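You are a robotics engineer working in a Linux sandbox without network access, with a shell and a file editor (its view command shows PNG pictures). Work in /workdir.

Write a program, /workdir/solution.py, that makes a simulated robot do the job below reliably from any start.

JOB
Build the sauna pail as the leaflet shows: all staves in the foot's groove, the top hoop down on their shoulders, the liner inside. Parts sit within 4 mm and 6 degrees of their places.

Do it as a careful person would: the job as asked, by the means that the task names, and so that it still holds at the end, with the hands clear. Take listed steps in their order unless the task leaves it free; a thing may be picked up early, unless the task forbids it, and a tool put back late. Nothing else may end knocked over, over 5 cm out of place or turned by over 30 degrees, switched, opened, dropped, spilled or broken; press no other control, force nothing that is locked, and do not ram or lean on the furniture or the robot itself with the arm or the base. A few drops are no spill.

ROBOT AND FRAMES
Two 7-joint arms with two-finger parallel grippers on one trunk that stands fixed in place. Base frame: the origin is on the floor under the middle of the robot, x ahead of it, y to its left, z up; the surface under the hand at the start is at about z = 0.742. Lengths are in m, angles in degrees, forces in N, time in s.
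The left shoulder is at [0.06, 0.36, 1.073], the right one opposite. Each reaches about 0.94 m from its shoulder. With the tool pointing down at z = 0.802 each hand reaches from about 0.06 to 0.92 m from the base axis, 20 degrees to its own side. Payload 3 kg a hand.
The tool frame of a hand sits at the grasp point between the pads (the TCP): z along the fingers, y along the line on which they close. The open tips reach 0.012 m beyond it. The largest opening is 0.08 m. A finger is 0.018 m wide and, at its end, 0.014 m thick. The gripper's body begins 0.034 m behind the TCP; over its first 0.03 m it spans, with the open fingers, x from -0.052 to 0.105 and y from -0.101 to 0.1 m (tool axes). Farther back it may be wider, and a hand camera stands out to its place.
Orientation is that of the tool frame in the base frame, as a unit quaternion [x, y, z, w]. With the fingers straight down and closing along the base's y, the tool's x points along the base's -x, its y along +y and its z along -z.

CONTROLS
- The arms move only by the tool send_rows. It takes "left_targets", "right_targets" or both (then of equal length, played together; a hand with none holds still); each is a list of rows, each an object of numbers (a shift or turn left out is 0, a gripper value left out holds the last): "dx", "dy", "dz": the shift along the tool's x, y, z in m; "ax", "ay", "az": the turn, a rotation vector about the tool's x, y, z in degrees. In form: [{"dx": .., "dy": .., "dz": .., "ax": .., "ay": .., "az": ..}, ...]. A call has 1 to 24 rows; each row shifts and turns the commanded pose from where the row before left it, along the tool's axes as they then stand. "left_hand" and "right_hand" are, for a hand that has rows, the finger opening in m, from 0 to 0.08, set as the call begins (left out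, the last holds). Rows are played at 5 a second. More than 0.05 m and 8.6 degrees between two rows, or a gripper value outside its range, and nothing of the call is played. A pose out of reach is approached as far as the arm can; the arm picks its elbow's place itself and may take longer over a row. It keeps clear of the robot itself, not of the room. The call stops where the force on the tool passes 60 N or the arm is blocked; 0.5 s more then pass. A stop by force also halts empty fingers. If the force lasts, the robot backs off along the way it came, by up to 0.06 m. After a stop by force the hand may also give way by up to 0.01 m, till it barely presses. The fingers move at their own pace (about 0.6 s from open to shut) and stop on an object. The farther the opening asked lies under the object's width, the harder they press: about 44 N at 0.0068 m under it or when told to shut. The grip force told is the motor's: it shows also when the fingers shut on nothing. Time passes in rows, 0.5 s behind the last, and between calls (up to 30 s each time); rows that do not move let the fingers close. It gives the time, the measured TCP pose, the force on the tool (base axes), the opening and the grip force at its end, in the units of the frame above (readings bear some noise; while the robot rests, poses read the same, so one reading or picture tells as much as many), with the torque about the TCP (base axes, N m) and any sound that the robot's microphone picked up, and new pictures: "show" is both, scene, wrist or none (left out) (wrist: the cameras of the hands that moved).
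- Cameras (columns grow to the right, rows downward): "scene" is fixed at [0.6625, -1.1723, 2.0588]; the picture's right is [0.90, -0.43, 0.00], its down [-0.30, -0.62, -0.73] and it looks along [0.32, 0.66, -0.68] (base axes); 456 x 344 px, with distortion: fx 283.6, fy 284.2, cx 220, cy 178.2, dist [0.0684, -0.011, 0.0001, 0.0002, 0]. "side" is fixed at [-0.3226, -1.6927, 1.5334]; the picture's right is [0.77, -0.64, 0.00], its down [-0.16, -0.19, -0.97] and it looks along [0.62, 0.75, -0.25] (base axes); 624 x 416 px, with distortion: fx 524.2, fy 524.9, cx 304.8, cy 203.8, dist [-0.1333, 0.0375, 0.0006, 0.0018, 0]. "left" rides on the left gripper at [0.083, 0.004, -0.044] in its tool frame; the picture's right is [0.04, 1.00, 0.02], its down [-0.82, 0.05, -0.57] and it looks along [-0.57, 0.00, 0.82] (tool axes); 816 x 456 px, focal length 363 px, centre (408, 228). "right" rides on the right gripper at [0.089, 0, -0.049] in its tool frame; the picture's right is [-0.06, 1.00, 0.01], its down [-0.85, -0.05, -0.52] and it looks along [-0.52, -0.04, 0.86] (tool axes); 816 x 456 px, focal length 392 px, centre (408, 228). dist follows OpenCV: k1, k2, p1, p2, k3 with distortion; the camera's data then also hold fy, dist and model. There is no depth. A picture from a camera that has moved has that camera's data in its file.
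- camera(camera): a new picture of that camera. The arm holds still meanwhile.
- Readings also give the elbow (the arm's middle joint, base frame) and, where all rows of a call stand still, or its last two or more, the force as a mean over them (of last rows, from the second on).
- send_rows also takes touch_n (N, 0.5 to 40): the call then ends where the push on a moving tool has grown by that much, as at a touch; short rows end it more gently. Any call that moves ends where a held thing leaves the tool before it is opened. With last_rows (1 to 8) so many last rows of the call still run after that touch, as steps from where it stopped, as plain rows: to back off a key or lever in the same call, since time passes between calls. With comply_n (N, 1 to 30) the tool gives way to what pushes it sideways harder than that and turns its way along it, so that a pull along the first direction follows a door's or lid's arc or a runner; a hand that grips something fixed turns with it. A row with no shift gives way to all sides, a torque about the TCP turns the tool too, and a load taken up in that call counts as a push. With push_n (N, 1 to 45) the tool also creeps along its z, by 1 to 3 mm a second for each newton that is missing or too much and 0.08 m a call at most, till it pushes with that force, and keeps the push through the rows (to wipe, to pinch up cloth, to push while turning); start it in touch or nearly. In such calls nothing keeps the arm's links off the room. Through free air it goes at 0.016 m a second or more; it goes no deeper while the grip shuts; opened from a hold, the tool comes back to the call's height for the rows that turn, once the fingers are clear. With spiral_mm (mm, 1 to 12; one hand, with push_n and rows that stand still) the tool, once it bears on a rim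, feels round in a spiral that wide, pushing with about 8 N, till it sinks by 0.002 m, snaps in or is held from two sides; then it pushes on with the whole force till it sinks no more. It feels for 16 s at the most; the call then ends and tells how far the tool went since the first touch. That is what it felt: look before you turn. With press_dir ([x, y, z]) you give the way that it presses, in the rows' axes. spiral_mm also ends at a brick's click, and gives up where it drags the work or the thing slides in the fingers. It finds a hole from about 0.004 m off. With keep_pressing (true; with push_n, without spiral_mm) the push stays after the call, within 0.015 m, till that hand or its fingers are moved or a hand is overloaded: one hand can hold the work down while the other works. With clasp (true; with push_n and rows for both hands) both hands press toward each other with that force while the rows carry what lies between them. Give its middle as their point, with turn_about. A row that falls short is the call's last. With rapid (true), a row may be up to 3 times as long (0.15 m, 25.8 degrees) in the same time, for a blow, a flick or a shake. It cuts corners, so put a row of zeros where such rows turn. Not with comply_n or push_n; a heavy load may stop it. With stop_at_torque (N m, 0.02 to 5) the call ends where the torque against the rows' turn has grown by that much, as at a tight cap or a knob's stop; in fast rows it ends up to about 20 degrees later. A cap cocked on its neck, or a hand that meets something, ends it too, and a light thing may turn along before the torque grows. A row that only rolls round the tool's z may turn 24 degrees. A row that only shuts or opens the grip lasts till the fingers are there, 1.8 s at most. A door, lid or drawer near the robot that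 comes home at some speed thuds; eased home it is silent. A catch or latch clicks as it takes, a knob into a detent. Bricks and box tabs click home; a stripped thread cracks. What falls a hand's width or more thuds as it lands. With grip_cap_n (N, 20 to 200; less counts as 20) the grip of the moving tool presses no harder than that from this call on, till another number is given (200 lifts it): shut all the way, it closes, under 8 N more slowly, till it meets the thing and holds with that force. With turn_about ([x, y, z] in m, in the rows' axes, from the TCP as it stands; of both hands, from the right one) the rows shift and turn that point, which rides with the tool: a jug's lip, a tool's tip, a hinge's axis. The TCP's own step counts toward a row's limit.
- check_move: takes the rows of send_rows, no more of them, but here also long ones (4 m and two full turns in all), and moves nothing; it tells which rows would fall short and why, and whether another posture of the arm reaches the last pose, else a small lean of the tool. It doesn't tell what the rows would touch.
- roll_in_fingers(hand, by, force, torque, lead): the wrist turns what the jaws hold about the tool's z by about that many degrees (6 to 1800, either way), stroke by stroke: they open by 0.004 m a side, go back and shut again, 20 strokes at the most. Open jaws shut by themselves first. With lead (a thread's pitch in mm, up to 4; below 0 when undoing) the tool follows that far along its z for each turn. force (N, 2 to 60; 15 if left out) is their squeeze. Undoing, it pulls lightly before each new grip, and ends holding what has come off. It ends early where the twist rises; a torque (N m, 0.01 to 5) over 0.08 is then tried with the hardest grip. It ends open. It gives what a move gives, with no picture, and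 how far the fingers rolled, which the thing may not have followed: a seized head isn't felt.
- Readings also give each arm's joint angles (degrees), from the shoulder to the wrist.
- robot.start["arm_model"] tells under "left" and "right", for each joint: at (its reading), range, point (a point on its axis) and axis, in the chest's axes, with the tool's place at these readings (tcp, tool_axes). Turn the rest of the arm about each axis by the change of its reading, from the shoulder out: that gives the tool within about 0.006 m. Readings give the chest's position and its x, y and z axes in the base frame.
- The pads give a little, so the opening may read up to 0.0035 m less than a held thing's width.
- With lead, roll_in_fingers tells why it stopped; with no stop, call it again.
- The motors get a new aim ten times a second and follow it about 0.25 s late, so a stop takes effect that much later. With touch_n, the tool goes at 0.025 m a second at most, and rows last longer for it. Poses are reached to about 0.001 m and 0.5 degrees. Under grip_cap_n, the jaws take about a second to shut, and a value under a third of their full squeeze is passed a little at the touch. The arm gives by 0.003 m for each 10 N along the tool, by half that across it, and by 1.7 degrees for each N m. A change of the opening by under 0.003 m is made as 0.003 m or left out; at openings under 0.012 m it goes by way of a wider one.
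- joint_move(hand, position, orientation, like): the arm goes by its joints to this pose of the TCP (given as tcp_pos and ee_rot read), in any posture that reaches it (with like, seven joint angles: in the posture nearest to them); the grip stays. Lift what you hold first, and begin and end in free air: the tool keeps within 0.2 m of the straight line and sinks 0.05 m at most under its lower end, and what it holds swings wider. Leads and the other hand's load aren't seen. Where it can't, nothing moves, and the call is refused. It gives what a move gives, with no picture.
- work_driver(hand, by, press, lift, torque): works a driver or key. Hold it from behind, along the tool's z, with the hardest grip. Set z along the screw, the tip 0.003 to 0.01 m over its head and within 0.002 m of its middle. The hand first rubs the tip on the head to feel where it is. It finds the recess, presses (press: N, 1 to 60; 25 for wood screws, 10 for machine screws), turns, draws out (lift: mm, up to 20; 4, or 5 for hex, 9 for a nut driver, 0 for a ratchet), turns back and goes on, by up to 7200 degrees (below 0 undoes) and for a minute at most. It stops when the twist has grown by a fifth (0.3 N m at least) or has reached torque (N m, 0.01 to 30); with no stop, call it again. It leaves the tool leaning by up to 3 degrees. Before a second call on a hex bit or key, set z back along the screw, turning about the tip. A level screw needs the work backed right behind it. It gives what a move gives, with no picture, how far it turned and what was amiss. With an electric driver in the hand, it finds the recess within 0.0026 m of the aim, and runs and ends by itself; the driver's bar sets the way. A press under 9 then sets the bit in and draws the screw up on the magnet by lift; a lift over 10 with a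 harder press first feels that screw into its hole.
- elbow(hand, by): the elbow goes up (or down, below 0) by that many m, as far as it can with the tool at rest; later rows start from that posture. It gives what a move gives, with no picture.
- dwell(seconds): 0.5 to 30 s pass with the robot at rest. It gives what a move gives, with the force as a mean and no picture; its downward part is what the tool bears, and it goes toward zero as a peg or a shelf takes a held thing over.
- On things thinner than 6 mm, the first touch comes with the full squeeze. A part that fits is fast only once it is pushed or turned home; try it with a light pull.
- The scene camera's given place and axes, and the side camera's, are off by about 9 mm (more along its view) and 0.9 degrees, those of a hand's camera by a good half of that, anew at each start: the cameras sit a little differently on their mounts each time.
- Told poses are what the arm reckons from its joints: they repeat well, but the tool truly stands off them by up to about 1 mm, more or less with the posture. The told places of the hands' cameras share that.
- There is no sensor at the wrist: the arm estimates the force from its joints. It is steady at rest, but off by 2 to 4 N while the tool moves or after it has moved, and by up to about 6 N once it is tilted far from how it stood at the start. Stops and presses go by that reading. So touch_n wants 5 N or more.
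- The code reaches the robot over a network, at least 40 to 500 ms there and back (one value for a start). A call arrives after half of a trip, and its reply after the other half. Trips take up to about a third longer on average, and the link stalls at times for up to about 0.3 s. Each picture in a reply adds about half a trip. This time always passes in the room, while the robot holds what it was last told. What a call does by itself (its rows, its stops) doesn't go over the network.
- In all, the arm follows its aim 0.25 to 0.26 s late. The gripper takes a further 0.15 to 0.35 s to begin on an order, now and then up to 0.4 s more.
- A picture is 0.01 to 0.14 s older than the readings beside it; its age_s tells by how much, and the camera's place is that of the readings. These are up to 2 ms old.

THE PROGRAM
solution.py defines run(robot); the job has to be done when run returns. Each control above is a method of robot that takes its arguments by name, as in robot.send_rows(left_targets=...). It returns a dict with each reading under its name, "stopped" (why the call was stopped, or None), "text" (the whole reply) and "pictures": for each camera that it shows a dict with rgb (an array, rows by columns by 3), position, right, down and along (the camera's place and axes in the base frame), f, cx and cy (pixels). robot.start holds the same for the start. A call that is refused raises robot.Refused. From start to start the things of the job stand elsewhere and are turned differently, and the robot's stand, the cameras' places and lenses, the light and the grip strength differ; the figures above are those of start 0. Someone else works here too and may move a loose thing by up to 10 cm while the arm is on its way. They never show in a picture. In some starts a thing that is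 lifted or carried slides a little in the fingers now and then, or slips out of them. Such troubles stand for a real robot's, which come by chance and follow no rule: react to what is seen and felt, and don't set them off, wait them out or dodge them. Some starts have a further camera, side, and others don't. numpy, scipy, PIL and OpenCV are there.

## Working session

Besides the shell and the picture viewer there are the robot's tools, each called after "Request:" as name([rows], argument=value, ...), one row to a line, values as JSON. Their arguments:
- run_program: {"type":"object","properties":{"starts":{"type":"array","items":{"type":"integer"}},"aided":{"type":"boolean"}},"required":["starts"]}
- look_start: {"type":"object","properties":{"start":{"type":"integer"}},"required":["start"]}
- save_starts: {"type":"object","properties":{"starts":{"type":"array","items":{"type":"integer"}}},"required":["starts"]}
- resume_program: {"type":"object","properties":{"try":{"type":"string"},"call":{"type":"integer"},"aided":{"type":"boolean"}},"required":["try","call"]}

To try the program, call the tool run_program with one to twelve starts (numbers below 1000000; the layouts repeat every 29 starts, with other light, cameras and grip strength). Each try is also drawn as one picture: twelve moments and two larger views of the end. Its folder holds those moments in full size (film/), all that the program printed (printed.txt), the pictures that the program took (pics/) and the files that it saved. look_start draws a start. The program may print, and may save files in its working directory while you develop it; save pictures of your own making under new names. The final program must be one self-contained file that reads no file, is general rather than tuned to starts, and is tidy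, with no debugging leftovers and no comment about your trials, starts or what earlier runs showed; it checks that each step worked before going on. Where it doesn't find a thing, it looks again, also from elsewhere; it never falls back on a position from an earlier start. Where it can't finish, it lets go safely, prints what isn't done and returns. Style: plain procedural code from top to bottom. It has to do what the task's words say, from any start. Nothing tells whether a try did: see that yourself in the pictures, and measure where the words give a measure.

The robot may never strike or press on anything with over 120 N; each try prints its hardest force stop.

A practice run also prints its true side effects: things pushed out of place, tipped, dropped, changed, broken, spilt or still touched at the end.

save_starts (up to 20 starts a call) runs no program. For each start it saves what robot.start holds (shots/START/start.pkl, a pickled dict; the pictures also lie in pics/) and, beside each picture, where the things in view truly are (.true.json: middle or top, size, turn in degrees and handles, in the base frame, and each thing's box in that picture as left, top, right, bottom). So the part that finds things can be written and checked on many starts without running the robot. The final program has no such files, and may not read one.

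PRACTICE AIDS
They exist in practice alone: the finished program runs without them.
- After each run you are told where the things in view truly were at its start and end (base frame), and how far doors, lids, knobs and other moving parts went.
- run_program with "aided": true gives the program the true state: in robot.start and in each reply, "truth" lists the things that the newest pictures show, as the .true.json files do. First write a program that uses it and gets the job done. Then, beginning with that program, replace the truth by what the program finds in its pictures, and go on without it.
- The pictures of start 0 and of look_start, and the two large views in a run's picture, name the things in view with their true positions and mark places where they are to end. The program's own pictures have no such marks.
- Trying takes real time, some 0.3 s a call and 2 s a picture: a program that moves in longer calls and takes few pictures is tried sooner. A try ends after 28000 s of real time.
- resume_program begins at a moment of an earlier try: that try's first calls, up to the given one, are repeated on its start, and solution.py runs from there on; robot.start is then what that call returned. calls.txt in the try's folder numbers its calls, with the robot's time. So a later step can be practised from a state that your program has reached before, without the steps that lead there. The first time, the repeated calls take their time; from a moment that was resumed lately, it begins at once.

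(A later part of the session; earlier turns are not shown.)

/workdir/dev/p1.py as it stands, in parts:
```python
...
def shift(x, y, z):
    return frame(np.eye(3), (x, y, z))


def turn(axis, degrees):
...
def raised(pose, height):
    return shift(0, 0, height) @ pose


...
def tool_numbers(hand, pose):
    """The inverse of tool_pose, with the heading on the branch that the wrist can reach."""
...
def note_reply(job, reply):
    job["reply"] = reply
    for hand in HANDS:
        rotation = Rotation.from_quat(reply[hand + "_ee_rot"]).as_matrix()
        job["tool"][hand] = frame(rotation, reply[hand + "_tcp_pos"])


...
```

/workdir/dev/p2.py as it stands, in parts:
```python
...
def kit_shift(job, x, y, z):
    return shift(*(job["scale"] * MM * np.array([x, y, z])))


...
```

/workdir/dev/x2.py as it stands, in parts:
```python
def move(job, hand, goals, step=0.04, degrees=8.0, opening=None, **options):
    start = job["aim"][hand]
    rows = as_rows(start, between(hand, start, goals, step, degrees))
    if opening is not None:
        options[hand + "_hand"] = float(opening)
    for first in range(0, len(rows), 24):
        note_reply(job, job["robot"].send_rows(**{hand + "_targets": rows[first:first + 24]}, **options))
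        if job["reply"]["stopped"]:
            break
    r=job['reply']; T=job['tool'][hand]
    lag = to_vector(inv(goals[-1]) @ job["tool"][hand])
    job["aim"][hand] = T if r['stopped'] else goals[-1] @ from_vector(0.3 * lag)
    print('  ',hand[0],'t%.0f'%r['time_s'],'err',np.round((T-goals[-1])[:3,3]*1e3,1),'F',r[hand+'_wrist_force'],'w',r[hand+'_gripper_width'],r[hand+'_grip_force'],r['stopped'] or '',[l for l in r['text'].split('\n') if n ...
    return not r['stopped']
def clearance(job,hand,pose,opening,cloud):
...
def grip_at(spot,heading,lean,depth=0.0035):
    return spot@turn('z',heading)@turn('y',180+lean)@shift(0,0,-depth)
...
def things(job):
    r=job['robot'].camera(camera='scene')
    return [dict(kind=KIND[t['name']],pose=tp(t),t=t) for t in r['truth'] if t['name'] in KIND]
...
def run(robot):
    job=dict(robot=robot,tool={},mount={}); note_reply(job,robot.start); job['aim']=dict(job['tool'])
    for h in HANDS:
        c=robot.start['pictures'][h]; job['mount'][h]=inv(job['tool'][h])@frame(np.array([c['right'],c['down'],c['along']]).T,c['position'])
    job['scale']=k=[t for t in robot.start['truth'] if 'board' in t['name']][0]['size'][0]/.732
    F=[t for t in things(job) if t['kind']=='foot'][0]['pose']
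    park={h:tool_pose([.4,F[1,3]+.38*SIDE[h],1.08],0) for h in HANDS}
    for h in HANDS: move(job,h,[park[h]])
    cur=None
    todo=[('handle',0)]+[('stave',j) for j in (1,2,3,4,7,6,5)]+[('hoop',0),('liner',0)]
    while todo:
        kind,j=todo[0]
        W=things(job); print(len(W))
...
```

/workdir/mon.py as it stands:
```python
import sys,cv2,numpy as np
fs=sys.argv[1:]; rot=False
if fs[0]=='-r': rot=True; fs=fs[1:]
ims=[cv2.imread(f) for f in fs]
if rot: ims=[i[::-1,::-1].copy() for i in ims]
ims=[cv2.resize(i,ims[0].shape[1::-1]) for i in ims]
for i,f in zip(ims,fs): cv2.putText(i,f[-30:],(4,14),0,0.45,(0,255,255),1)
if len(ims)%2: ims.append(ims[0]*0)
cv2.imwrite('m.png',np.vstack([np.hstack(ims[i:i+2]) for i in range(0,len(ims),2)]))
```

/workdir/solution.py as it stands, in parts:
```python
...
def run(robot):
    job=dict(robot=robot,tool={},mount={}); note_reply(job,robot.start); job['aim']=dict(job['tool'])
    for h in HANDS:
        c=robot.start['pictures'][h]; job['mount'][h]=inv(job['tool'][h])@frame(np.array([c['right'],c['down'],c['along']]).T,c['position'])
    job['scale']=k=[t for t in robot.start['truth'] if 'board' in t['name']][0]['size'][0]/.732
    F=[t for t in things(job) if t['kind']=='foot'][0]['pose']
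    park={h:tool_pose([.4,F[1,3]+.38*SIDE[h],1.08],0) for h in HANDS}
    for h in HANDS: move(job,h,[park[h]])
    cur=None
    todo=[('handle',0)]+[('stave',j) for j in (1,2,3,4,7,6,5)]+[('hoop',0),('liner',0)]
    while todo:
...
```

```bash
cd /workdir; f=$(ls -d runs/* | tail -1)/printed.txt; head -36 $f | cut -c1-260; tail -n +37 $f | grep -E '^(==|TRUE|NO)'
```

```text
   r t3 err [ 1.2  0.4 -0.3] F [-0.7, -0.6, -1.2] w 0.0799 0.1  
   l t4 err [ 0.1 -0.2 -0.4] F [1.4, -1.6, -0.5] w 0.0799 0.0  
10
== handle 0 stage 0 right neck 2.56 [ 7.500e-01 -1.300e-01  9.100e-01  1.830e+02  7.900e-01 -1.498e+01] [  0.86  -0.28   0.92 169.    -2.86 -14.72] [  0.   2. 159.]
   r t12 err [ 0.3 -1.   0.1] F [-1.1, -1.4, -1.5] w 0.0551 0.0  
   r t14 err [-0.2 -0.8  0.4] F [-0.8, -0.3, -1.1] w 0.0551 0.0  
   r t16 err [ 0.  -1.2  0.4] F [-0.9, -0.4, -1.0] w 0.0358 43.8  
   r t17 err [ 0.1 -0.3  0. ] F [-0.7, -1.9, -1.9] w 0.0358 44.0  
TRUE handle [ 0.4 -0.7 -0. ] yaw 0 tilt 0 [0.783, 0.955]
   r t21 err [ 0.3  0.3 -0.2] F [-1.4, -1.0, -2.4] w 0.0358 44.3  
   r t26 err [ 0.2  0.1 -0.6] F [-1.1, -1.3, -2.2] w 0.0358 44.2  
   r t27 err [-0.1  0.4 -0.2] F [-0.9, -1.2, -0.8] w 0.0358 43.9  
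TRUE handle [-0.1  0.1 -0.8] yaw 0 tilt 1 [0.786, 0.959]
   r t30 err [-0.4  0.3 -0.8] F [-0.9, -1.4, -1.7] w 0.0358 43.7  
   r t32 err [-0.5  0.3  7.4] F [-0.8, -1.1, -0.5] w 0.0358 44.2 stopped in row 8 (right hand): the force on the tool changed by as much as was asked; the commanded pose now lies on the row's line, as far along as the tool got ["stopped in row 8 (right hand): 
   r t34 err [ 0.1  0.  -0.1] F [-0.6, -0.8, -0.9] w 0.0508 0.0  
   r t35 err [ 0.7 -0.1 -1.1] F [-1.3, 0.0, -1.3] w 0.0508 0.0  
   r t36 err [0.3 0.2 0.4] F [-1.9, -1.4, -0.3] w 0.0508 0.1  
TRUE handle [ 1.8 -0.1  1. ] yaw 0 tilt 0 [0.757, 0.929]
11
== stave 1 stage 0 right face 1.56 [ 0.71 -0.12  0.85 79.   14.72 -2.86] [  0.83  -0.33   0.85  34.     8.39 -12.44] [-13.   1.  98.]
   r t42 err [0.6 0.2 0.8] F [0.3, -1.3, 0.4] w 0.0218 0.1  
   r t45 err [ 0.7 -0.2  1.3] F [-0.9, -0.8, 0.7] w 0.0218 0.1  
   r t46 err [ 0.4 -0.4  0.5] F [-0.7, -1.2, 1.1] w 0.0067 44.2  
   r t47 err [-0.  -0.5  0.5] F [0.1, -1.0, -0.5] w 0.0067 44.0  
TRUE stave [ 0.6 -0.3 -0.5] yaw 0 tilt 1 [0.783, 0.889]
   r t51 err [-0.  -0.7  0.4] F [-0.4, -1.1, -0.8] w 0.0067 43.9  
   r t55 err [-0.4 -0.1 -0.4] F [-0.3, -0.4, -0.3] w 0.0067 44.1  
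   r t56 err [-0.2 -0.  -0.6] F [-0.2, -0.8, -0.8] w 0.0067 43.7  
TRUE stave [ 0.7 -0.2 -0.4] yaw 0 tilt 1 [0.786, 0.893]
   r t59 err [-0.4 -0.8 -0.5] F [-0.5, -1.4, -0.4] w 0.0067 44.0  
   r t61 err [-0.  -1.   7.4] F [-1.0, -1.4, -0.5] w 0.0067 44.1 stopped in row 8 (right hand): the force on the tool changed by as much as was asked; the commanded pose now lies on the row's line, as far along as the tool got ["stopped in row 8 (right hand): 
   r t62 err [ 0.   0.  -0.1] F [-1.0, -1.3, -0.8] w 0.0176 0.0  
   r t64 err [-0.5  0.2 -1.2] F [0.4, -1.2, -0.7] w 0.0176 0.1  
   r t66 err [ 0.   1.6 -1. ] F [-0.4, -0.4, -0.3] w 0.0176 0.1  
TRUE stave [-0.1  0.5  1. ] yaw 0 tilt 0 [0.757, 0.863]
== stave 2 stage 0 right face 0.0 [   0.66   -0.39    0.85 -101.     -0.      0.  ] [  0.79  -0.33   0.85 -11.    -0.    -0.  ] [ 0.  1. 96.]
TRUE stave [-0.2  0.9  0.3] yaw 0 tilt 1 [0.783, 0.889]
TRUE stave [ 0.   0.7 -0.2] yaw 0 tilt 1 [0.786, 0.893]
TRUE stave [0.6 0.7 1. ] yaw 0 tilt 0 [0.757, 0.863]
== stave 3 stage 0 right face 0.0 [ 0.72 -0.4   0.85 79.    0.   -0.  ] [  0.75  -0.31   0.85 -56.    -0.    -0.  ] [ 0.  1. 96.]
TRUE stave [-0.7 -0.4  0.6] yaw 0 tilt 1 [0.783, 0.889]
TRUE stave [-0.1  0.6  0.7] yaw 0 tilt 1 [0.788, 0.894]
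TRUE stave [0.5 1.3 1. ] yaw 0 tilt 0 [0.757, 0.863]
== stave 4 stage 0 right face 0.0 [ 0.76 -0.42  0.85 67.    0.   -0.  ] [ 0.74 -0.26  0.85 79.    0.   -0.  ] [ 0.  1. 96.]
TRUE stave [1.1 0.9 1.2] yaw 0 tilt 1 [0.784, 0.89]
TRUE stave [1.1 1.1 0.5] yaw 0 tilt 1 [0.788, 0.895]
TRUE stave [0.6 0.7 1. ] yaw 0 tilt 0 [0.757, 0.863]
== stave 7 stage 0 right face 2.26 [ 0.82 -0.43  0.85 76.   19.41 -4.84] [  0.85  -0.22   0.85 -56.   -16.58 -11.18] [13.  1. 98.]
TRUE stave [-1.1  1.7  0.2] yaw 0 tilt 1 [0.783, 0.889]
TRUE stave [-1.6  0.4 -0.1] yaw -1 tilt 1 [0.786, 0.893]
TRUE stave [-1.5  0.2  1. ] yaw -1 tilt 0 [0.757, 0.863]
== stave 6 stage 0 right face 2.15 [ 0.82 -0.13  0.85 82.    0.   -0.  ] [  0.82  -0.21   0.85 169.     0.     0.  ] [-7.  1. 96.]
TRUE stave [-0.  -0.3  0.3] yaw 0 tilt 1 [0.783, 0.889]
TRUE stave [0.3 1.3 0.6] yaw 0 tilt 1 [0.787, 0.893]
TRUE stave [-0.4  0.5  1. ] yaw 0 tilt 0 [0.757, 0.863]
== stave 5 stage 1 right edge 3.78 [  0.9   -0.15   0.85 -11.    -4.77 -24.54] [  0.67  -0.25   0.85 -11.    -4.77 -24.54] [-0. -4. 97.]
TRUE stave [-0.4  0.2 -0.3] yaw 0 tilt 0 [0.783, 0.89]
TRUE stave [-0.4  0.7  0.1] yaw 0 tilt 0 [0.763, 0.869]
TRUE stave [-1.3  0.5  0. ] yaw 0 tilt 0 [0.753, 0.859]
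== stave 5 stage 0 right face 0.0 [ 0.68 -0.25  0.85 79.    0.   -0.  ] [ 0.76 -0.22  0.85 34.    0.   -0.  ] [ 0.  1. 96.]
TRUE stave [ 0.1  1.6 -1.1] yaw 0 tilt 1 [0.782, 0.888]
TRUE stave [-0.1  0.8 -1.1] yaw 0 tilt 2 [0.786, 0.892]
TRUE stave [-0.9  1.1  1. ] yaw 0 tilt 0 [0.757, 0.863]
== hoop 0 stage 0 right wall 1.82 [ 7.40e-01  7.00e-02  7.80e-01  8.60e+01  9.98e+00 -7.00e-01] [  0.81  -0.2    0.88 -11.    -1.91  -9.82] [ 0. 71. 23.]
TRUE hoop [ 1.1 -0.4 -4.2] yaw 0 tilt 2 [0.778, 0.801]
TRUE hoop [ 2.2  1.  -6.5] yaw 0 tilt 3 [0.868, 0.893]
TRUE hoop [-2.2  0.6 -3.3] yaw 0 tilt 2 [0.851, 0.875]
== liner 0 stage 1 right wall 0.0 [  0.69  -0.53   0.85 -40.    -0.    -0.  ] [ 0.62 -0.24  0.85 79.    0.   -0.  ] [ 0. 58. 99.]
TRUE liner [ 1.3  1.4 -1.8] yaw 2 tilt 1 [0.781, 0.886]
TRUE liner [ 0.2  1.4 -2.4] yaw 2 tilt 2 [0.763, 0.868]
TRUE liner [ 1.9 11.9 -5. ] yaw 2 tilt 8 [0.748, 0.866]
== liner 0 stage 0 right wall 1.37 [ 0.61 -0.23  0.85 81.    0.   -0.  ] [ 0.74 -0.26  0.88 79.    0.   -0.  ] [ 0. 58. 99.]
TRUE liner [-0.2  1.7 -1.1] yaw 0 tilt 1 [0.775, 0.879]
TRUE hoop [  1.1  -3.2 -24.7] yaw -90 tilt 2 [0.847, 0.87]
TRUE liner [-0.8  1.5 -2.7] yaw 0 tilt 2 [0.869, 0.975]
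TRUE hoop [ 2.3 -1.6 67. ] yaw -90 tilt 2 [0.847, 0.871]
TRUE liner [-0.  0.  0.] yaw 0 tilt 0 [0.78, 0.882]
```

```bash
cd /workdir; d=runs/007_start0; sed -n '/== hoop/,/== liner/p' $d/printed.txt | cut -c1-130; ls $d/pics/*right.png | xargs -n1 basename | sed 's/_right.png//' | tr '\n' ' '; python3 mon.py -r $(ls $d/pics/*right.png | sed -n '4p;18p;20p;21p;24p;27p')
```

```text
== hoop 0 stage 0 right wall 1.82 [ 7.40e-01  7.00e-02  7.80e-01  8.60e+01  9.98e+00 -7.00e-01] [  0.81  -0.2    0.88 -11.    -1.9
   r t276 err [-0.8 -0.1 -1.4] F [-0.5, -1.6, 0.0] w 0.0207 0.1  
   r t278 err [-0.8 -0.6 -0.8] F [-1.0, -0.5, -0.1] w 0.0207 0.0  
   r t280 err [-0.7 -0.8 -0.6] F [-1.5, -1.9, 0.3] w 0.0022 44.2  
   r t281 err [-0.5 -0.1 -0.8] F [0.0, -1.3, -2.2] w 0.0022 43.4  
TRUE hoop [ 1.1 -0.4 -4.2] yaw 0 tilt 2 [0.778, 0.801]
   r t286 err [ 0.1 -1.  -0.3] F [-1.7, -0.1, -2.1] w 0.0022 43.8  
   r t289 err [-0.   0.1 -1. ] F [-0.8, -0.7, -1.9] w 0.0022 43.9  
   r t291 err [-0.3  0.4  0.2] F [-0.6, -1.2, -2.0] w 0.0022 44.3  
TRUE hoop [ 2.2  1.  -6.5] yaw 0 tilt 3 [0.868, 0.893]
   r t293 err [-0.1  0.5  1.4] F [-1.0, 0.4, 1.6] w 0.0022 43.9  
   r t296 err [-1.4  0.5  5.6] F [-1.5, -0.3, -1.4] w 0.0022 43.5 stopped in row 11 (right hand): the force on the tool changed by
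   r t297 err [ 0.7 -0.6 -0.1] F [-1.3, -0.9, -1.8] w 0.0162 0.1  
   r t298 err [ 0.3 -0.3 -0.5] F [-1.5, -0.5, -1.3] w 0.0162 0.0  
   r t300 err [ 0.8  0.3 -0.5] F [-1.0, -0.6, -1.0] w 0.0162 0.0  
TRUE hoop [-2.2  0.6 -3.3] yaw 0 tilt 2 [0.851, 0.875]
11
== liner 0 stage 1 right wall 0.0 [  0.69  -0.53   0.85 -40.    -0.    -0.  ] [ 0.62 -0.24  0.85 79.    0.   -0.  ] [ 0. 58. 99.]
000 017 024 037 044 057 064 077 084 097 104 118 124 136 142 155 161 172 178 189 195 209 214 225 232 234 235 236 
```

View /workdir/m.png

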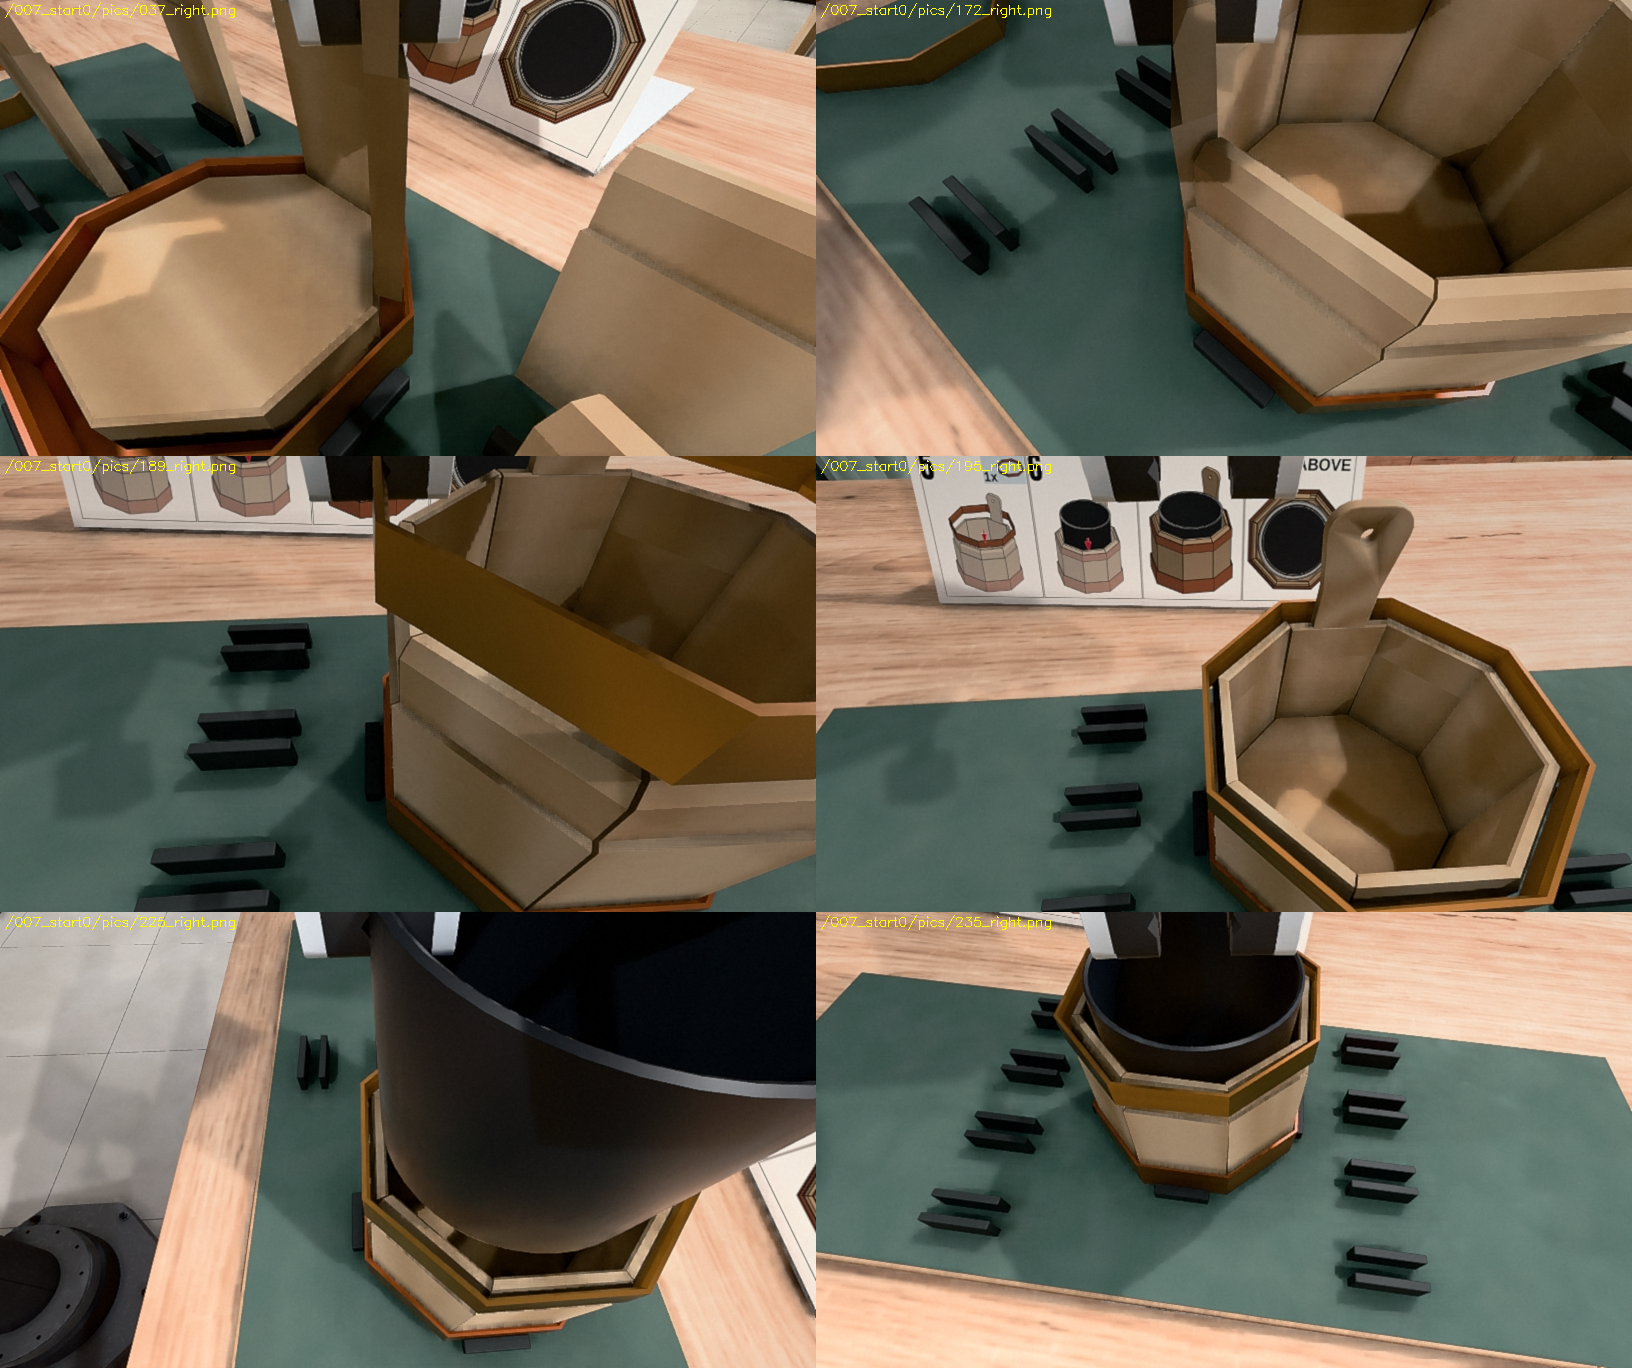

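```bash
cd /workdir; grep -E ' (27[0-9]|29[0-9]|30[0-2])\.' runs/007_start0/calls.txt | tr '\n' ';'; python3 - <<'E'
s=open('dev/x2.py').read()
s=s.replace(",r['stopped'] or '',[l for l in r['text'].split('\\n') if not l.startswith(('left','right','chest','time'))] or '')",",(r['stopped'] or '')[30:70],[l for l in r['text'].split('\\n') if not l.startswith(('left','right','chest','time','stopped'))] or '')")
open('dev/x2.py','w').write(s)
s=s[:s.index("    job['scale']=k=")]
s+='''    job['scale']=1.0; h='right'
    F=shift(.802,-.2705,.753)@turn('z',-101)
    def hoop():
        print([t['t'] for t in things(job) if t['kind']=='hoop'])
    for a,hd,z in ((90,0,107),(-90,180,103),(180,0,101),(90,0,100),(-90,180,100)):
        P=grip_at(F@turn('z',a)@kit_shift(job,0,69+14,z),hd,0,.012)
        print(a,tool_numbers(h,P).round(2))
        move(job,h,[raised(P,.04)],opening=0.0)
        move(job,h,[raised(P,.02)],step=.01)
        move(job,h,[P],step=.001,touch_n=15)
        move(job,h,[raised(P,.04)],step=.01,show='wrist')
        hoop()
'''
open('dev/x3.py','w').write(s)
E
cat dev/p1.py dev/p2.py dev/x3.py > solution.py
```

```text
157 271.2 s send_rows;158 272.4 s send_rows;159 272.5 s camera;160 272.6 s camera;161 276.1 s send_rows;162 278.3 s send_rows;163 279.6 s send_rows;168 290.7 s send_rows;169 290.8 s camera;170 290.9 s camera;171 292.7 s send_rows;172 295.6 s send_rows;173 296.8 s send_rows;174 298.2 s send_rows;175 300.0 s send_rows;176 300.1 s camera;177 300.2 s camera;
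```

Request:
resume_program(try="007_start0", call=175, aided=true)

```text
start 0: the program crashed; ended at 300 s after 0 calls; force stops 0; side effects: none; picture: runs/008_start0/film.png
truly, at the start (base frame, m): long handle stave middle [0.755, -0.128, 0.839], turned 93.0 degrees; pail stave middle [0.826, -0.418, 0.806], turned -104.0 degrees; pail stave middle [0.761, -0.417, 0.806], turned -113.0 degrees; pail stave middle [0.725, -0.397, 0.806], turned 79.0 degrees; pail stave middle [0.903, -0.147, 0.806], turned -101.0 degrees; pail stave middle [0.716, -0.111, 0.806], turned 79.0 degrees; pail stave middle [0.662, -0.385, 0.806], turned -101.0 degrees; pail stave middle [0.821, -0.123, 0.806], turned 82.0 degrees; copper top hoop middle [0.813, 0.069, 0.762], turned 86.0 degrees; black pail liner middle [0.651, -0.575, 0.804], turned -40.0 degrees; pail foot middle [0.801, -0.27, 0.768], turned -101.0 degrees; pail work board middle [0.783, -0.266, 0.756], turned -101.0 degrees
truly, at the end (base frame, m): long handle stave middle [0.864, -0.283, 0.843], turned 79.0 degrees; pail stave middle [0.856, -0.233, 0.81], turned 124.0 degrees; pail stave middle [0.736, -0.258, 0.81], turned -102.0 degrees; pail stave middle [0.746, -0.307, 0.81], turned -57.0 degrees; pail stave middle [0.765, -0.215, 0.81], turned -146.0 degrees; pail stave middle [0.837, -0.326, 0.81], turned 33.0 degrees; pail stave middle [0.787, -0.335, 0.81], turned -12.0 degrees; pail stave middle [0.814, -0.205, 0.81], turned 168.0 degrees; copper top hoop middle [0.799, -0.269, 0.863], turned -11.0 degrees; black pail liner middle [0.651, -0.575, 0.804], turned -40.0 degrees; pail foot middle [0.801, -0.271, 0.768], turned -101.0 degrees; pail work board middle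 [0.783, -0.266, 0.756], turned -101.0 degrees; pail leaflet middle [1.147, -0.213, 0.874], turned -106.0 degrees
Traceback (most recent call last):
  File "solution.py", line 301, in run
    c=robot.start['pictures'][h]; job['mount'][h]=inv(job['tool'][h])@frame(np.array([c['right'],c['down'],c['along']]).T,c['position'])
      ~~~~~~~~~~~~~~~~~~~~~~~^^^
KeyError: 'left'
```

```bash
cd /workdir; sed -i "s/^    for h in HANDS:\$/    for h in ():/" dev/x3.py; cat dev/p1.py dev/p2.py dev/x3.py > solution.py
```

```text
(no output)
```

Request:
resume_program(try="007_start0", call=175, aided=true)

```text
start 0: the program ran to its end; ended at 349 s after 25 calls; force stops 0; side effects: none; picture: runs/009_start0/film.png
truly, at the start (base frame, m): long handle stave middle [0.755, -0.128, 0.839], turned 93.0 degrees; pail stave middle [0.826, -0.418, 0.806], turned -104.0 degrees; pail stave middle [0.761, -0.417, 0.806], turned -113.0 degrees; pail stave middle [0.725, -0.397, 0.806], turned 79.0 degrees; pail stave middle [0.903, -0.147, 0.806], turned -101.0 degrees; pail stave middle [0.716, -0.111, 0.806], turned 79.0 degrees; pail stave middle [0.662, -0.385, 0.806], turned -101.0 degrees; pail stave middle [0.821, -0.123, 0.806], turned 82.0 degrees; copper top hoop middle [0.813, 0.069, 0.762], turned 86.0 degrees; black pail liner middle [0.651, -0.575, 0.804], turned -40.0 degrees; pail foot middle [0.801, -0.27, 0.768], turned -101.0 degrees; pail work board middle [0.783, -0.266, 0.756], turned -101.0 degrees
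truly, at the end (base frame, m): long handle stave middle [0.866, -0.284, 0.843], turned 79.0 degrees; pail stave middle [0.857, -0.235, 0.81], turned 123.0 degrees; pail stave middle [0.737, -0.256, 0.81], turned -102.0 degrees; pail stave middle [0.747, -0.306, 0.81], turned -56.0 degrees; pail stave middle [0.766, -0.215, 0.81], turned -147.0 degrees; pail stave middle [0.838, -0.326, 0.81], turned 34.0 degrees; pail stave middle [0.789, -0.336, 0.81], turned -12.0 degrees; pail stave middle [0.816, -0.206, 0.81], turned 168.0 degrees; copper top hoop middle [0.803, -0.271, 0.85], turned -12.0 degrees; black pail liner middle [0.651, -0.575, 0.804], turned -40.0 degrees; pail foot middle [0.801, -0.27, 0.768], turned -101.0 degrees; pail work board middle [0.783, -0.266, 0.756], turned -101.0 degrees; pail leaflet middle [1.147, -0.213, 0.874], turned -106.0 degrees
90 [  0.82  -0.19   0.87 -11.    -0.    -0.  ]
   r t301 err [-0.1 -0.2  0.5] F [-1.8, 0.0, -0.5] w 0.0 32.4  
   r t302 err [ 0.2 -0.4 -0.7] F [-0.4, -0.2, -0.8] w 0.0 32.0  
   r t307 err [ 1.4 -0.6  4.8] F [-2.3, -1.2, 7.3] w 0.0 33.0  
   r t308 err [-0.5 -0.8 -2.3] F [-0.6, -0.7, -0.8] w 0.0 32.9  
[{'name': 'copper top hoop', 'centre': [0.799, -0.272, 0.858], 'size': [0.145, 0.145, 0.017], 'yaw': -12.0, 'tilt': 3, 'foot_top_z': [0.845, 0.872]}]
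-90 [  0.79  -0.35   0.87 -11.    -0.    -0.  ]
   r t310 err [ 0.3  0.9 -1. ] F [-1.1, -0.2, -1.6] w 0.0 32.3  
   r t311 err [ 0.2 -0.1 -1.1] F [-1.4, -0.5, -0.7] w 0.0 32.6  
   r t316 err [ 1.9 -0.3  4.2] F [2.1, -1.4, 6.3] w 0.0 32.4  
   r t317 err [-0.3 -0.3 -2.3] F [-0.9, -1.0, -1.7] w 0.0 32.4  
[{'name': 'copper top hoop', 'centre': [0.803, -0.271, 0.851], 'size': [0.145, 0.145, 0.017], 'yaw': -12.0, 'tilt': 1, 'foot_top_z': [0.84, 0.862]}]
180 [ 0.72 -0.25  0.87 79.    0.   -0.  ]
   r t320 err [-0.  -0.5 -1.7] F [0.4, -0.9, -1.9] w 0.0 32.7  
   r t321 err [ 0.2 -0.3 -0.5] F [-1.2, -0.8, -1.1] w 0.0 32.6  
   r t326 err [ 0.2 -0.2  3.8] F [-4.7, -1.2, 4.9] w 0.0 32.5  
   r t327 err [-0.5 -0.  -1.7] F [-1.3, -0.9, -1.6] w 0.0 32.7  
[{'name': 'copper top hoop', 'centre': [0.803, -0.271, 0.851], 'size': [0.145, 0.145, 0.017], 'yaw': -12.0, 'tilt': 2, 'foot_top_z': [0.839, 0.862]}]
90 [  0.82  -0.19   0.86 -11.    -0.    -0.  ]
   r t331 err [ 0.2 -0.5 -1.1] F [-1.0, -0.2, -1.4] w 0.0 32.8  
   r t332 err [-0.  -0.6 -0.5] F [-1.9, -0.8, -0.3] w 0.0 32.7  
   r t337 err [ 0.9 -0.2  3.7] F [0.0, 0.3, 4.7] w 0.0 33.1  
   r t338 err [-0.4 -0.7 -0.7] F [-0.8, -0.5, -1.2] w 0.0 32.4  
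[{'name': 'copper top hoop', 'centre': [0.803, -0.271, 0.851], 'size': [0.145, 0.145, 0.017], 'yaw': -12.0, 'tilt': 1, 'foot_top_z': [0.84, 0.862]}]
-90 [  0.79  -0.35   0.86 -11.    -0.    -0.  ]
   r t341 err [-0.2  1.  -1.5] F [-1.7, -0.3, -0.2] w 0.0 33.1  
   r t342 err [ 0.2 -0.2 -1.5] F [-1.4, -0.1, 0.1] w 0.0 32.1  
   r t347 err [ 1.3 -1.   5.9] F [0.0, -3.2, 10.7] w 0.0 32.0  
   r t348 err [-0.7  0.7 -2.5] F [-1.1, 0.5, -0.6] w 0.0 32.4  
[{'name': 'copper top hoop', 'centre': [0.803, -0.271, 0.85], 'size': [0.145, 0.145, 0.017], 'yaw': -12.0, 'tilt': 1, 'foot_top_z': [0.84, 0.861]}]
```

```bash
cd /workdir; head -12 $(ls -d runs/* | tail -1)/printed.txt
```

```text
90 [  0.82  -0.19   0.87 -11.    -0.    -0.  ]
   r t301 err [-0.1 -0.2  0.5] F [-1.8, 0.0, -0.5] w 0.0 32.4  
   r t302 err [ 0.2 -0.4 -0.7] F [-0.4, -0.2, -0.8] w 0.0 32.0  
   r t307 err [ 1.4 -0.6  4.8] F [-2.3, -1.2, 7.3] w 0.0 33.0  
   r t308 err [-0.5 -0.8 -2.3] F [-0.6, -0.7, -0.8] w 0.0 32.9  
[{'name': 'copper top hoop', 'centre': [0.799, -0.272, 0.858], 'size': [0.145, 0.145, 0.017], 'yaw': -12.0, 'tilt': 3, 'foot_top_z': [0.845, 0.872]}]
-90 [  0.79  -0.35   0.87 -11.    -0.    -0.  ]
   r t310 err [ 0.3  0.9 -1. ] F [-1.1, -0.2, -1.6] w 0.0 32.3  
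   r t311 err [ 0.2 -0.1 -1.1] F [-1.4, -0.5, -0.7] w 0.0 32.6  
   r t316 err [ 1.9 -0.3  4.2] F [2.1, -1.4, 6.3] w 0.0 32.4  
   r t317 err [-0.3 -0.3 -2.3] F [-0.9, -1.0, -1.7] w 0.0 32.4  
[{'name': 'copper top hoop', 'centre': [0.803, -0.271, 0.851], 'size': [0.145, 0.145, 0.017], 'yaw': -12.0, 'tilt': 1, 'foot_top_z': [0.84, 0.862]}]
```

```bash
cd /workdir; python3 - <<'E'
s=open('dev/x3.py').read()
s=s[:s.index("    def hoop():")]
s+='''    def hoop():
        W=things(job); t=[t['t'] for t in W if t['kind']=='hoop'][0]
        print(t['centre'],t['tilt'],t['foot_top_z'],[(w['t']['tilt'],w['t']['centre'][2]) for w in W if w['kind']=='stave'])
        return shift(*t['centre'][:2],.753)@turn('z',-101)
    F=hoop()
    for a,hd,z,n in ((90,0,104,0),(-90,180,98,0),(90,0,104,15),(-90,180,104,15),(180,0,104,15),(90,0,104,25),(-90,180,104,25)):
        P=grip_at(F@turn('z',a)@kit_shift(job,0,70+14,z),hd,0,.012)
        print(a,n)
        move(job,h,[raised(P,.03)],opening=0.0)
        move(job,h,[raised(P,.015)],step=.01)
        move(job,h,[P],step=.001,touch_n=20)
        if n:
            note_reply(job,robot.send_rows(right_targets=[{}]*10,push_n=n)); r=job['reply']
            print('PUSH',r['right_wrist_force'],np.round((job['tool'][h]-P)[:3,3]*1e3,1),r['stopped'],[l for l in r['text'].split('\\n') if not l.startswith(('left','right','chest','time'))])
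            job['aim'][h]=job['tool'][h]
        move(job,h,[raised(P,.03)],step=.01)
        F=hoop()
    robot.camera(camera=h)
'''
open('dev/x3.py','w').write(s)
E
cat dev/p1.py dev/p2.py dev/x3.py > solution.py
```

```text
(no output)
```

Request:
resume_program(try="007_start0", call=175, aided=true)

```text
start 0: the program ran to its end; ended at 371 s after 42 calls; force stops 0; side effects: the hand isn't clear of pl hoop; picture: runs/010_start0/film.png
truly, at the start (base frame, m): long handle stave middle [0.755, -0.128, 0.839], turned 93.0 degrees; pail stave middle [0.826, -0.418, 0.806], turned -104.0 degrees; pail stave middle [0.761, -0.417, 0.806], turned -113.0 degrees; pail stave middle [0.725, -0.397, 0.806], turned 79.0 degrees; pail stave middle [0.903, -0.147, 0.806], turned -101.0 degrees; pail stave middle [0.716, -0.111, 0.806], turned 79.0 degrees; pail stave middle [0.662, -0.385, 0.806], turned -101.0 degrees; pail stave middle [0.821, -0.123, 0.806], turned 82.0 degrees; copper top hoop middle [0.813, 0.069, 0.762], turned 86.0 degrees; black pail liner middle [0.651, -0.575, 0.804], turned -40.0 degrees; pail foot middle [0.801, -0.27, 0.768], turned -101.0 degrees; pail work board middle [0.783, -0.266, 0.756], turned -101.0 degrees
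truly, at the end (base frame, m): long handle stave middle [0.867, -0.283, 0.843], turned 78.0 degrees; pail stave middle [0.857, -0.233, 0.81], turned 123.0 degrees; pail stave middle [0.737, -0.256, 0.81], turned -102.0 degrees; pail stave middle [0.747, -0.306, 0.81], turned -57.0 degrees; pail stave middle [0.766, -0.214, 0.81], turned -147.0 degrees; pail stave middle [0.839, -0.325, 0.81], turned 33.0 degrees; pail stave middle [0.789, -0.335, 0.81], turned -12.0 degrees; pail stave middle [0.815, -0.205, 0.81], turned 168.0 degrees; copper top hoop middle [0.803, -0.27, 0.849], turned -12.0 degrees; black pail liner middle [0.651, -0.575, 0.804], turned -40.0 degrees; pail foot middle [0.802, -0.27, 0.768], turned -102.0 degrees; pail work board middle [0.783, -0.266, 0.756], turned -101.0 degrees; pail leaflet middle [1.147, -0.213, 0.874], turned -106.0 degrees
-0.5, -1.4] w 0.0 32.5  
   r t310 err [ 0.3 -1.5  1.4] F [-1.5, -2.4, 2.1] w 0.0 32.6  
   r t314 err [ 3.4 -1.3  5.7] F [0.8, -0.4, 8.9] w 0.0 32.7  
   r t315 err [-0.9  0.2 -2.9] F [-0.9, -0.2, -0.8] w 0.0 32.5  
[0.802, -0.271, 0.849] 0 [0.84, 0.858] [(0, 0.81), (0, 0.81), (1, 0.81), (0, 0.81), (0, 0.81), (0, 0.81), (0, 0.81)]
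90 15
   r t318 err [-0.7 -1.4 -2.8] F [-0.9, -0.1, -0.7] w 0.0 32.7  
   r t319 err [-1.4  0.2 -1.7] F [-0.2, 0.0, -1.0] w 0.0 32.8  
   r t323 err [-0.6 -0.3  0. ] F [-1.4, -0.4, 1.3] w 0.0 32.6  
PUSH [-3.0, -0.3, 15.4] [ 0.2  0.8 -1.1] None []
   r t327 err [ -0.8  -0.7 -10.8] F [-1.0, 0.2, -1.1] w 0.0 32.6  
[0.802, -0.271, 0.849] 0 [0.84, 0.858] [(0, 0.81), (0, 0.81), (1, 0.81), (0, 0.81), (0, 0.81), (0, 0.81), (0, 0.81)]
-90 15
   r t328 err [-0.7 -0.8 -7.7] F [-1.4, 0.1, -1.1] w 0.0 32.5  
   r t330 err [-0.3 -1.2 -5.6] F [-0.3, 0.3, -0.7] w 0.0 32.8  
   r t333 err [ 0.1 -1.6 -0.1] F [-1.6, -1.0, 5.4] w 0.0 32.0  
PUSH [-4.4, -1.9, 13.8] [  0.7  -2.2 -18. ] None []
   r t337 err [-0.9  1.9 -9.7] F [-0.3, 0.0, -2.0] w 0.0 32.4  
[0.802, -0.271, 0.849] 0 [0.84, 0.858] [(0, 0.81), (0, 0.81), (1, 0.81), (0, 0.81), (0, 0.81), (0, 0.81), (1, 0.81)]
180 15
   r t340 err [-0.3  0.6 -7.1] F [-1.4, -0.8, -0.2] w 0.0 32.1  
   r t341 err [-0.5  0.9 -5.7] F [-1.9, -0.4, -0.7] w 0.0 32.4  
   r t345 err [-0.2  1.2 -0.2] F [-2.0, -1.1, 4.5] w 0.0 32.6  
PUSH [-5.4, -1.1, 14.6] [ 0.3  1.  -0.9] None []
   r t349 err [-0.5  0.1 -8.5] F [-1.3, 0.1, -0.7] w 0.0 32.9  
[0.803, -0.271, 0.849] 0 [0.84, 0.858] [(0, 0.81), (0, 0.81), (1, 0.81), (1, 0.81), (0, 0.81), (0, 0.81), (0, 0.81)]
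90 25
   r t352 err [-0.5 -0.7 -8.1] F [-2.4, -0.7, -2.0] w 0.0 32.3  
   r t353 err [-0.4 -0.2 -5. ] F [-0.2, 0.0, -0.4] w 0.0 32.9  
   r t356 err [-0.3  0.  -0.3] F [-3.8, -0.8, 6.0] w 0.0 31.9  
PUSH [-6.6, 0.1, 25.3] [ 1.   1.2 -1.8] None []
   r t360 err [ -0.6  -1.3 -18.2] F [-0.4, 0.0, -1.6] w 0.0 32.1  
[0.803, -0.271, 0.849] 0 [0.84, 0.858] [(0, 0.81), (0, 0.81), (1, 0.81), (0, 0.81), (0, 0.81), (0, 0.81), (0, 0.81)]
-90 25
   r t362 err [  0.2  -0.8 -13.1] F [-1.8, 0.2, -0.2] w 0.0 32.7  
   r t363 err [ 0.5 -1.5 -8.9] F [-1.5, -0.7, 0.3] w 0.0 32.3  
   r t366 err [-0.1 -1.1 -5.6] F [-1.0, -0.5, -1.3] w 0.0 32.5  
PUSH [-11.2, -3.4, 25.8] [  1.5  -2.7 -17.9] None []
   r t370 err [ -1.1   2.1 -16.1] F [-1.3, -0.5, -2.2] w 0.0 32.1  
[0.803, -0.27, 0.849] 0 [0.84, 0.858] [(0, 0.81), (0, 0.81), (1, 0.81), (0, 0.81), (0, 0.81), (0, 0.81), (0, 0.81)]
```

```bash
cd /workdir; head -22 $(ls -d runs/* | tail -1)/printed.txt | cut -c1-120
```

```text
[0.799, -0.269, 0.863] 2 [0.851, 0.875] [(0, 0.81), (0, 0.81), (0, 0.81), (0, 0.81), (1, 0.81), (0, 0.81), (0, 0.81)]
90 0
   r t301 err [-0.5 -0.8 -0.7] F [-0.2, -1.1, -1.6] w 0.0 32.4  
   r t302 err [ 0.2 -0.6  0. ] F [-0.7, 0.3, -0.7] w 0.0 32.3  
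   r t306 err [ 1.6 -0.4  5.1] F [-1.3, -1.1, 6.5] w 0.0 32.5  
   r t307 err [-0.2 -0.3 -1.3] F [-1.0, -0.8, -0.7] w 0.0 32.3  
[0.799, -0.272, 0.857] 4 [0.841, 0.874] [(2, 0.81), (0, 0.81), (0, 0.81), (1, 0.81), (0, 0.81), (0, 0.81), (2, 0.81)]
-90 0
   r t309 err [ 0.5  0.3 -0.1] F [-1.5, -0.5, -1.4] w 0.0 32.5  
   r t310 err [ 0.3 -1.5  1.4] F [-1.5, -2.4, 2.1] w 0.0 32.6  
   r t314 err [ 3.4 -1.3  5.7] F [0.8, -0.4, 8.9] w 0.0 32.7  
   r t315 err [-0.9  0.2 -2.9] F [-0.9, -0.2, -0.8] w 0.0 32.5  
[0.802, -0.271, 0.849] 0 [0.84, 0.858] [(0, 0.81), (0, 0.81), (1, 0.81), (0, 0.81), (0, 0.81), (0, 0.81), (0, 0.81)]
90 15
   r t318 err [-0.7 -1.4 -2.8] F [-0.9, -0.1, -0.7] w 0.0 32.7  
   r t319 err [-1.4  0.2 -1.7] F [-0.2, 0.0, -1.0] w 0.0 32.8  
   r t323 err [-0.6 -0.3  0. ] F [-1.4, -0.4, 1.3] w 0.0 32.6  
PUSH [-3.0, -0.3, 15.4] [ 0.2  0.8 -1.1] None []
   r t327 err [ -0.8  -0.7 -10.8] F [-1.0, 0.2, -1.1] w 0.0 32.6  
[0.802, -0.271, 0.849] 0 [0.84, 0.858] [(0, 0.81), (0, 0.81), (1, 0.81), (0, 0.81), (0, 0.81), (0, 0.81), (0, 0.81)]
-90 15
   r t328 err [-0.7 -0.8 -7.7] F [-1.4, 0.1, -1.1] w 0.0 32.5  
```

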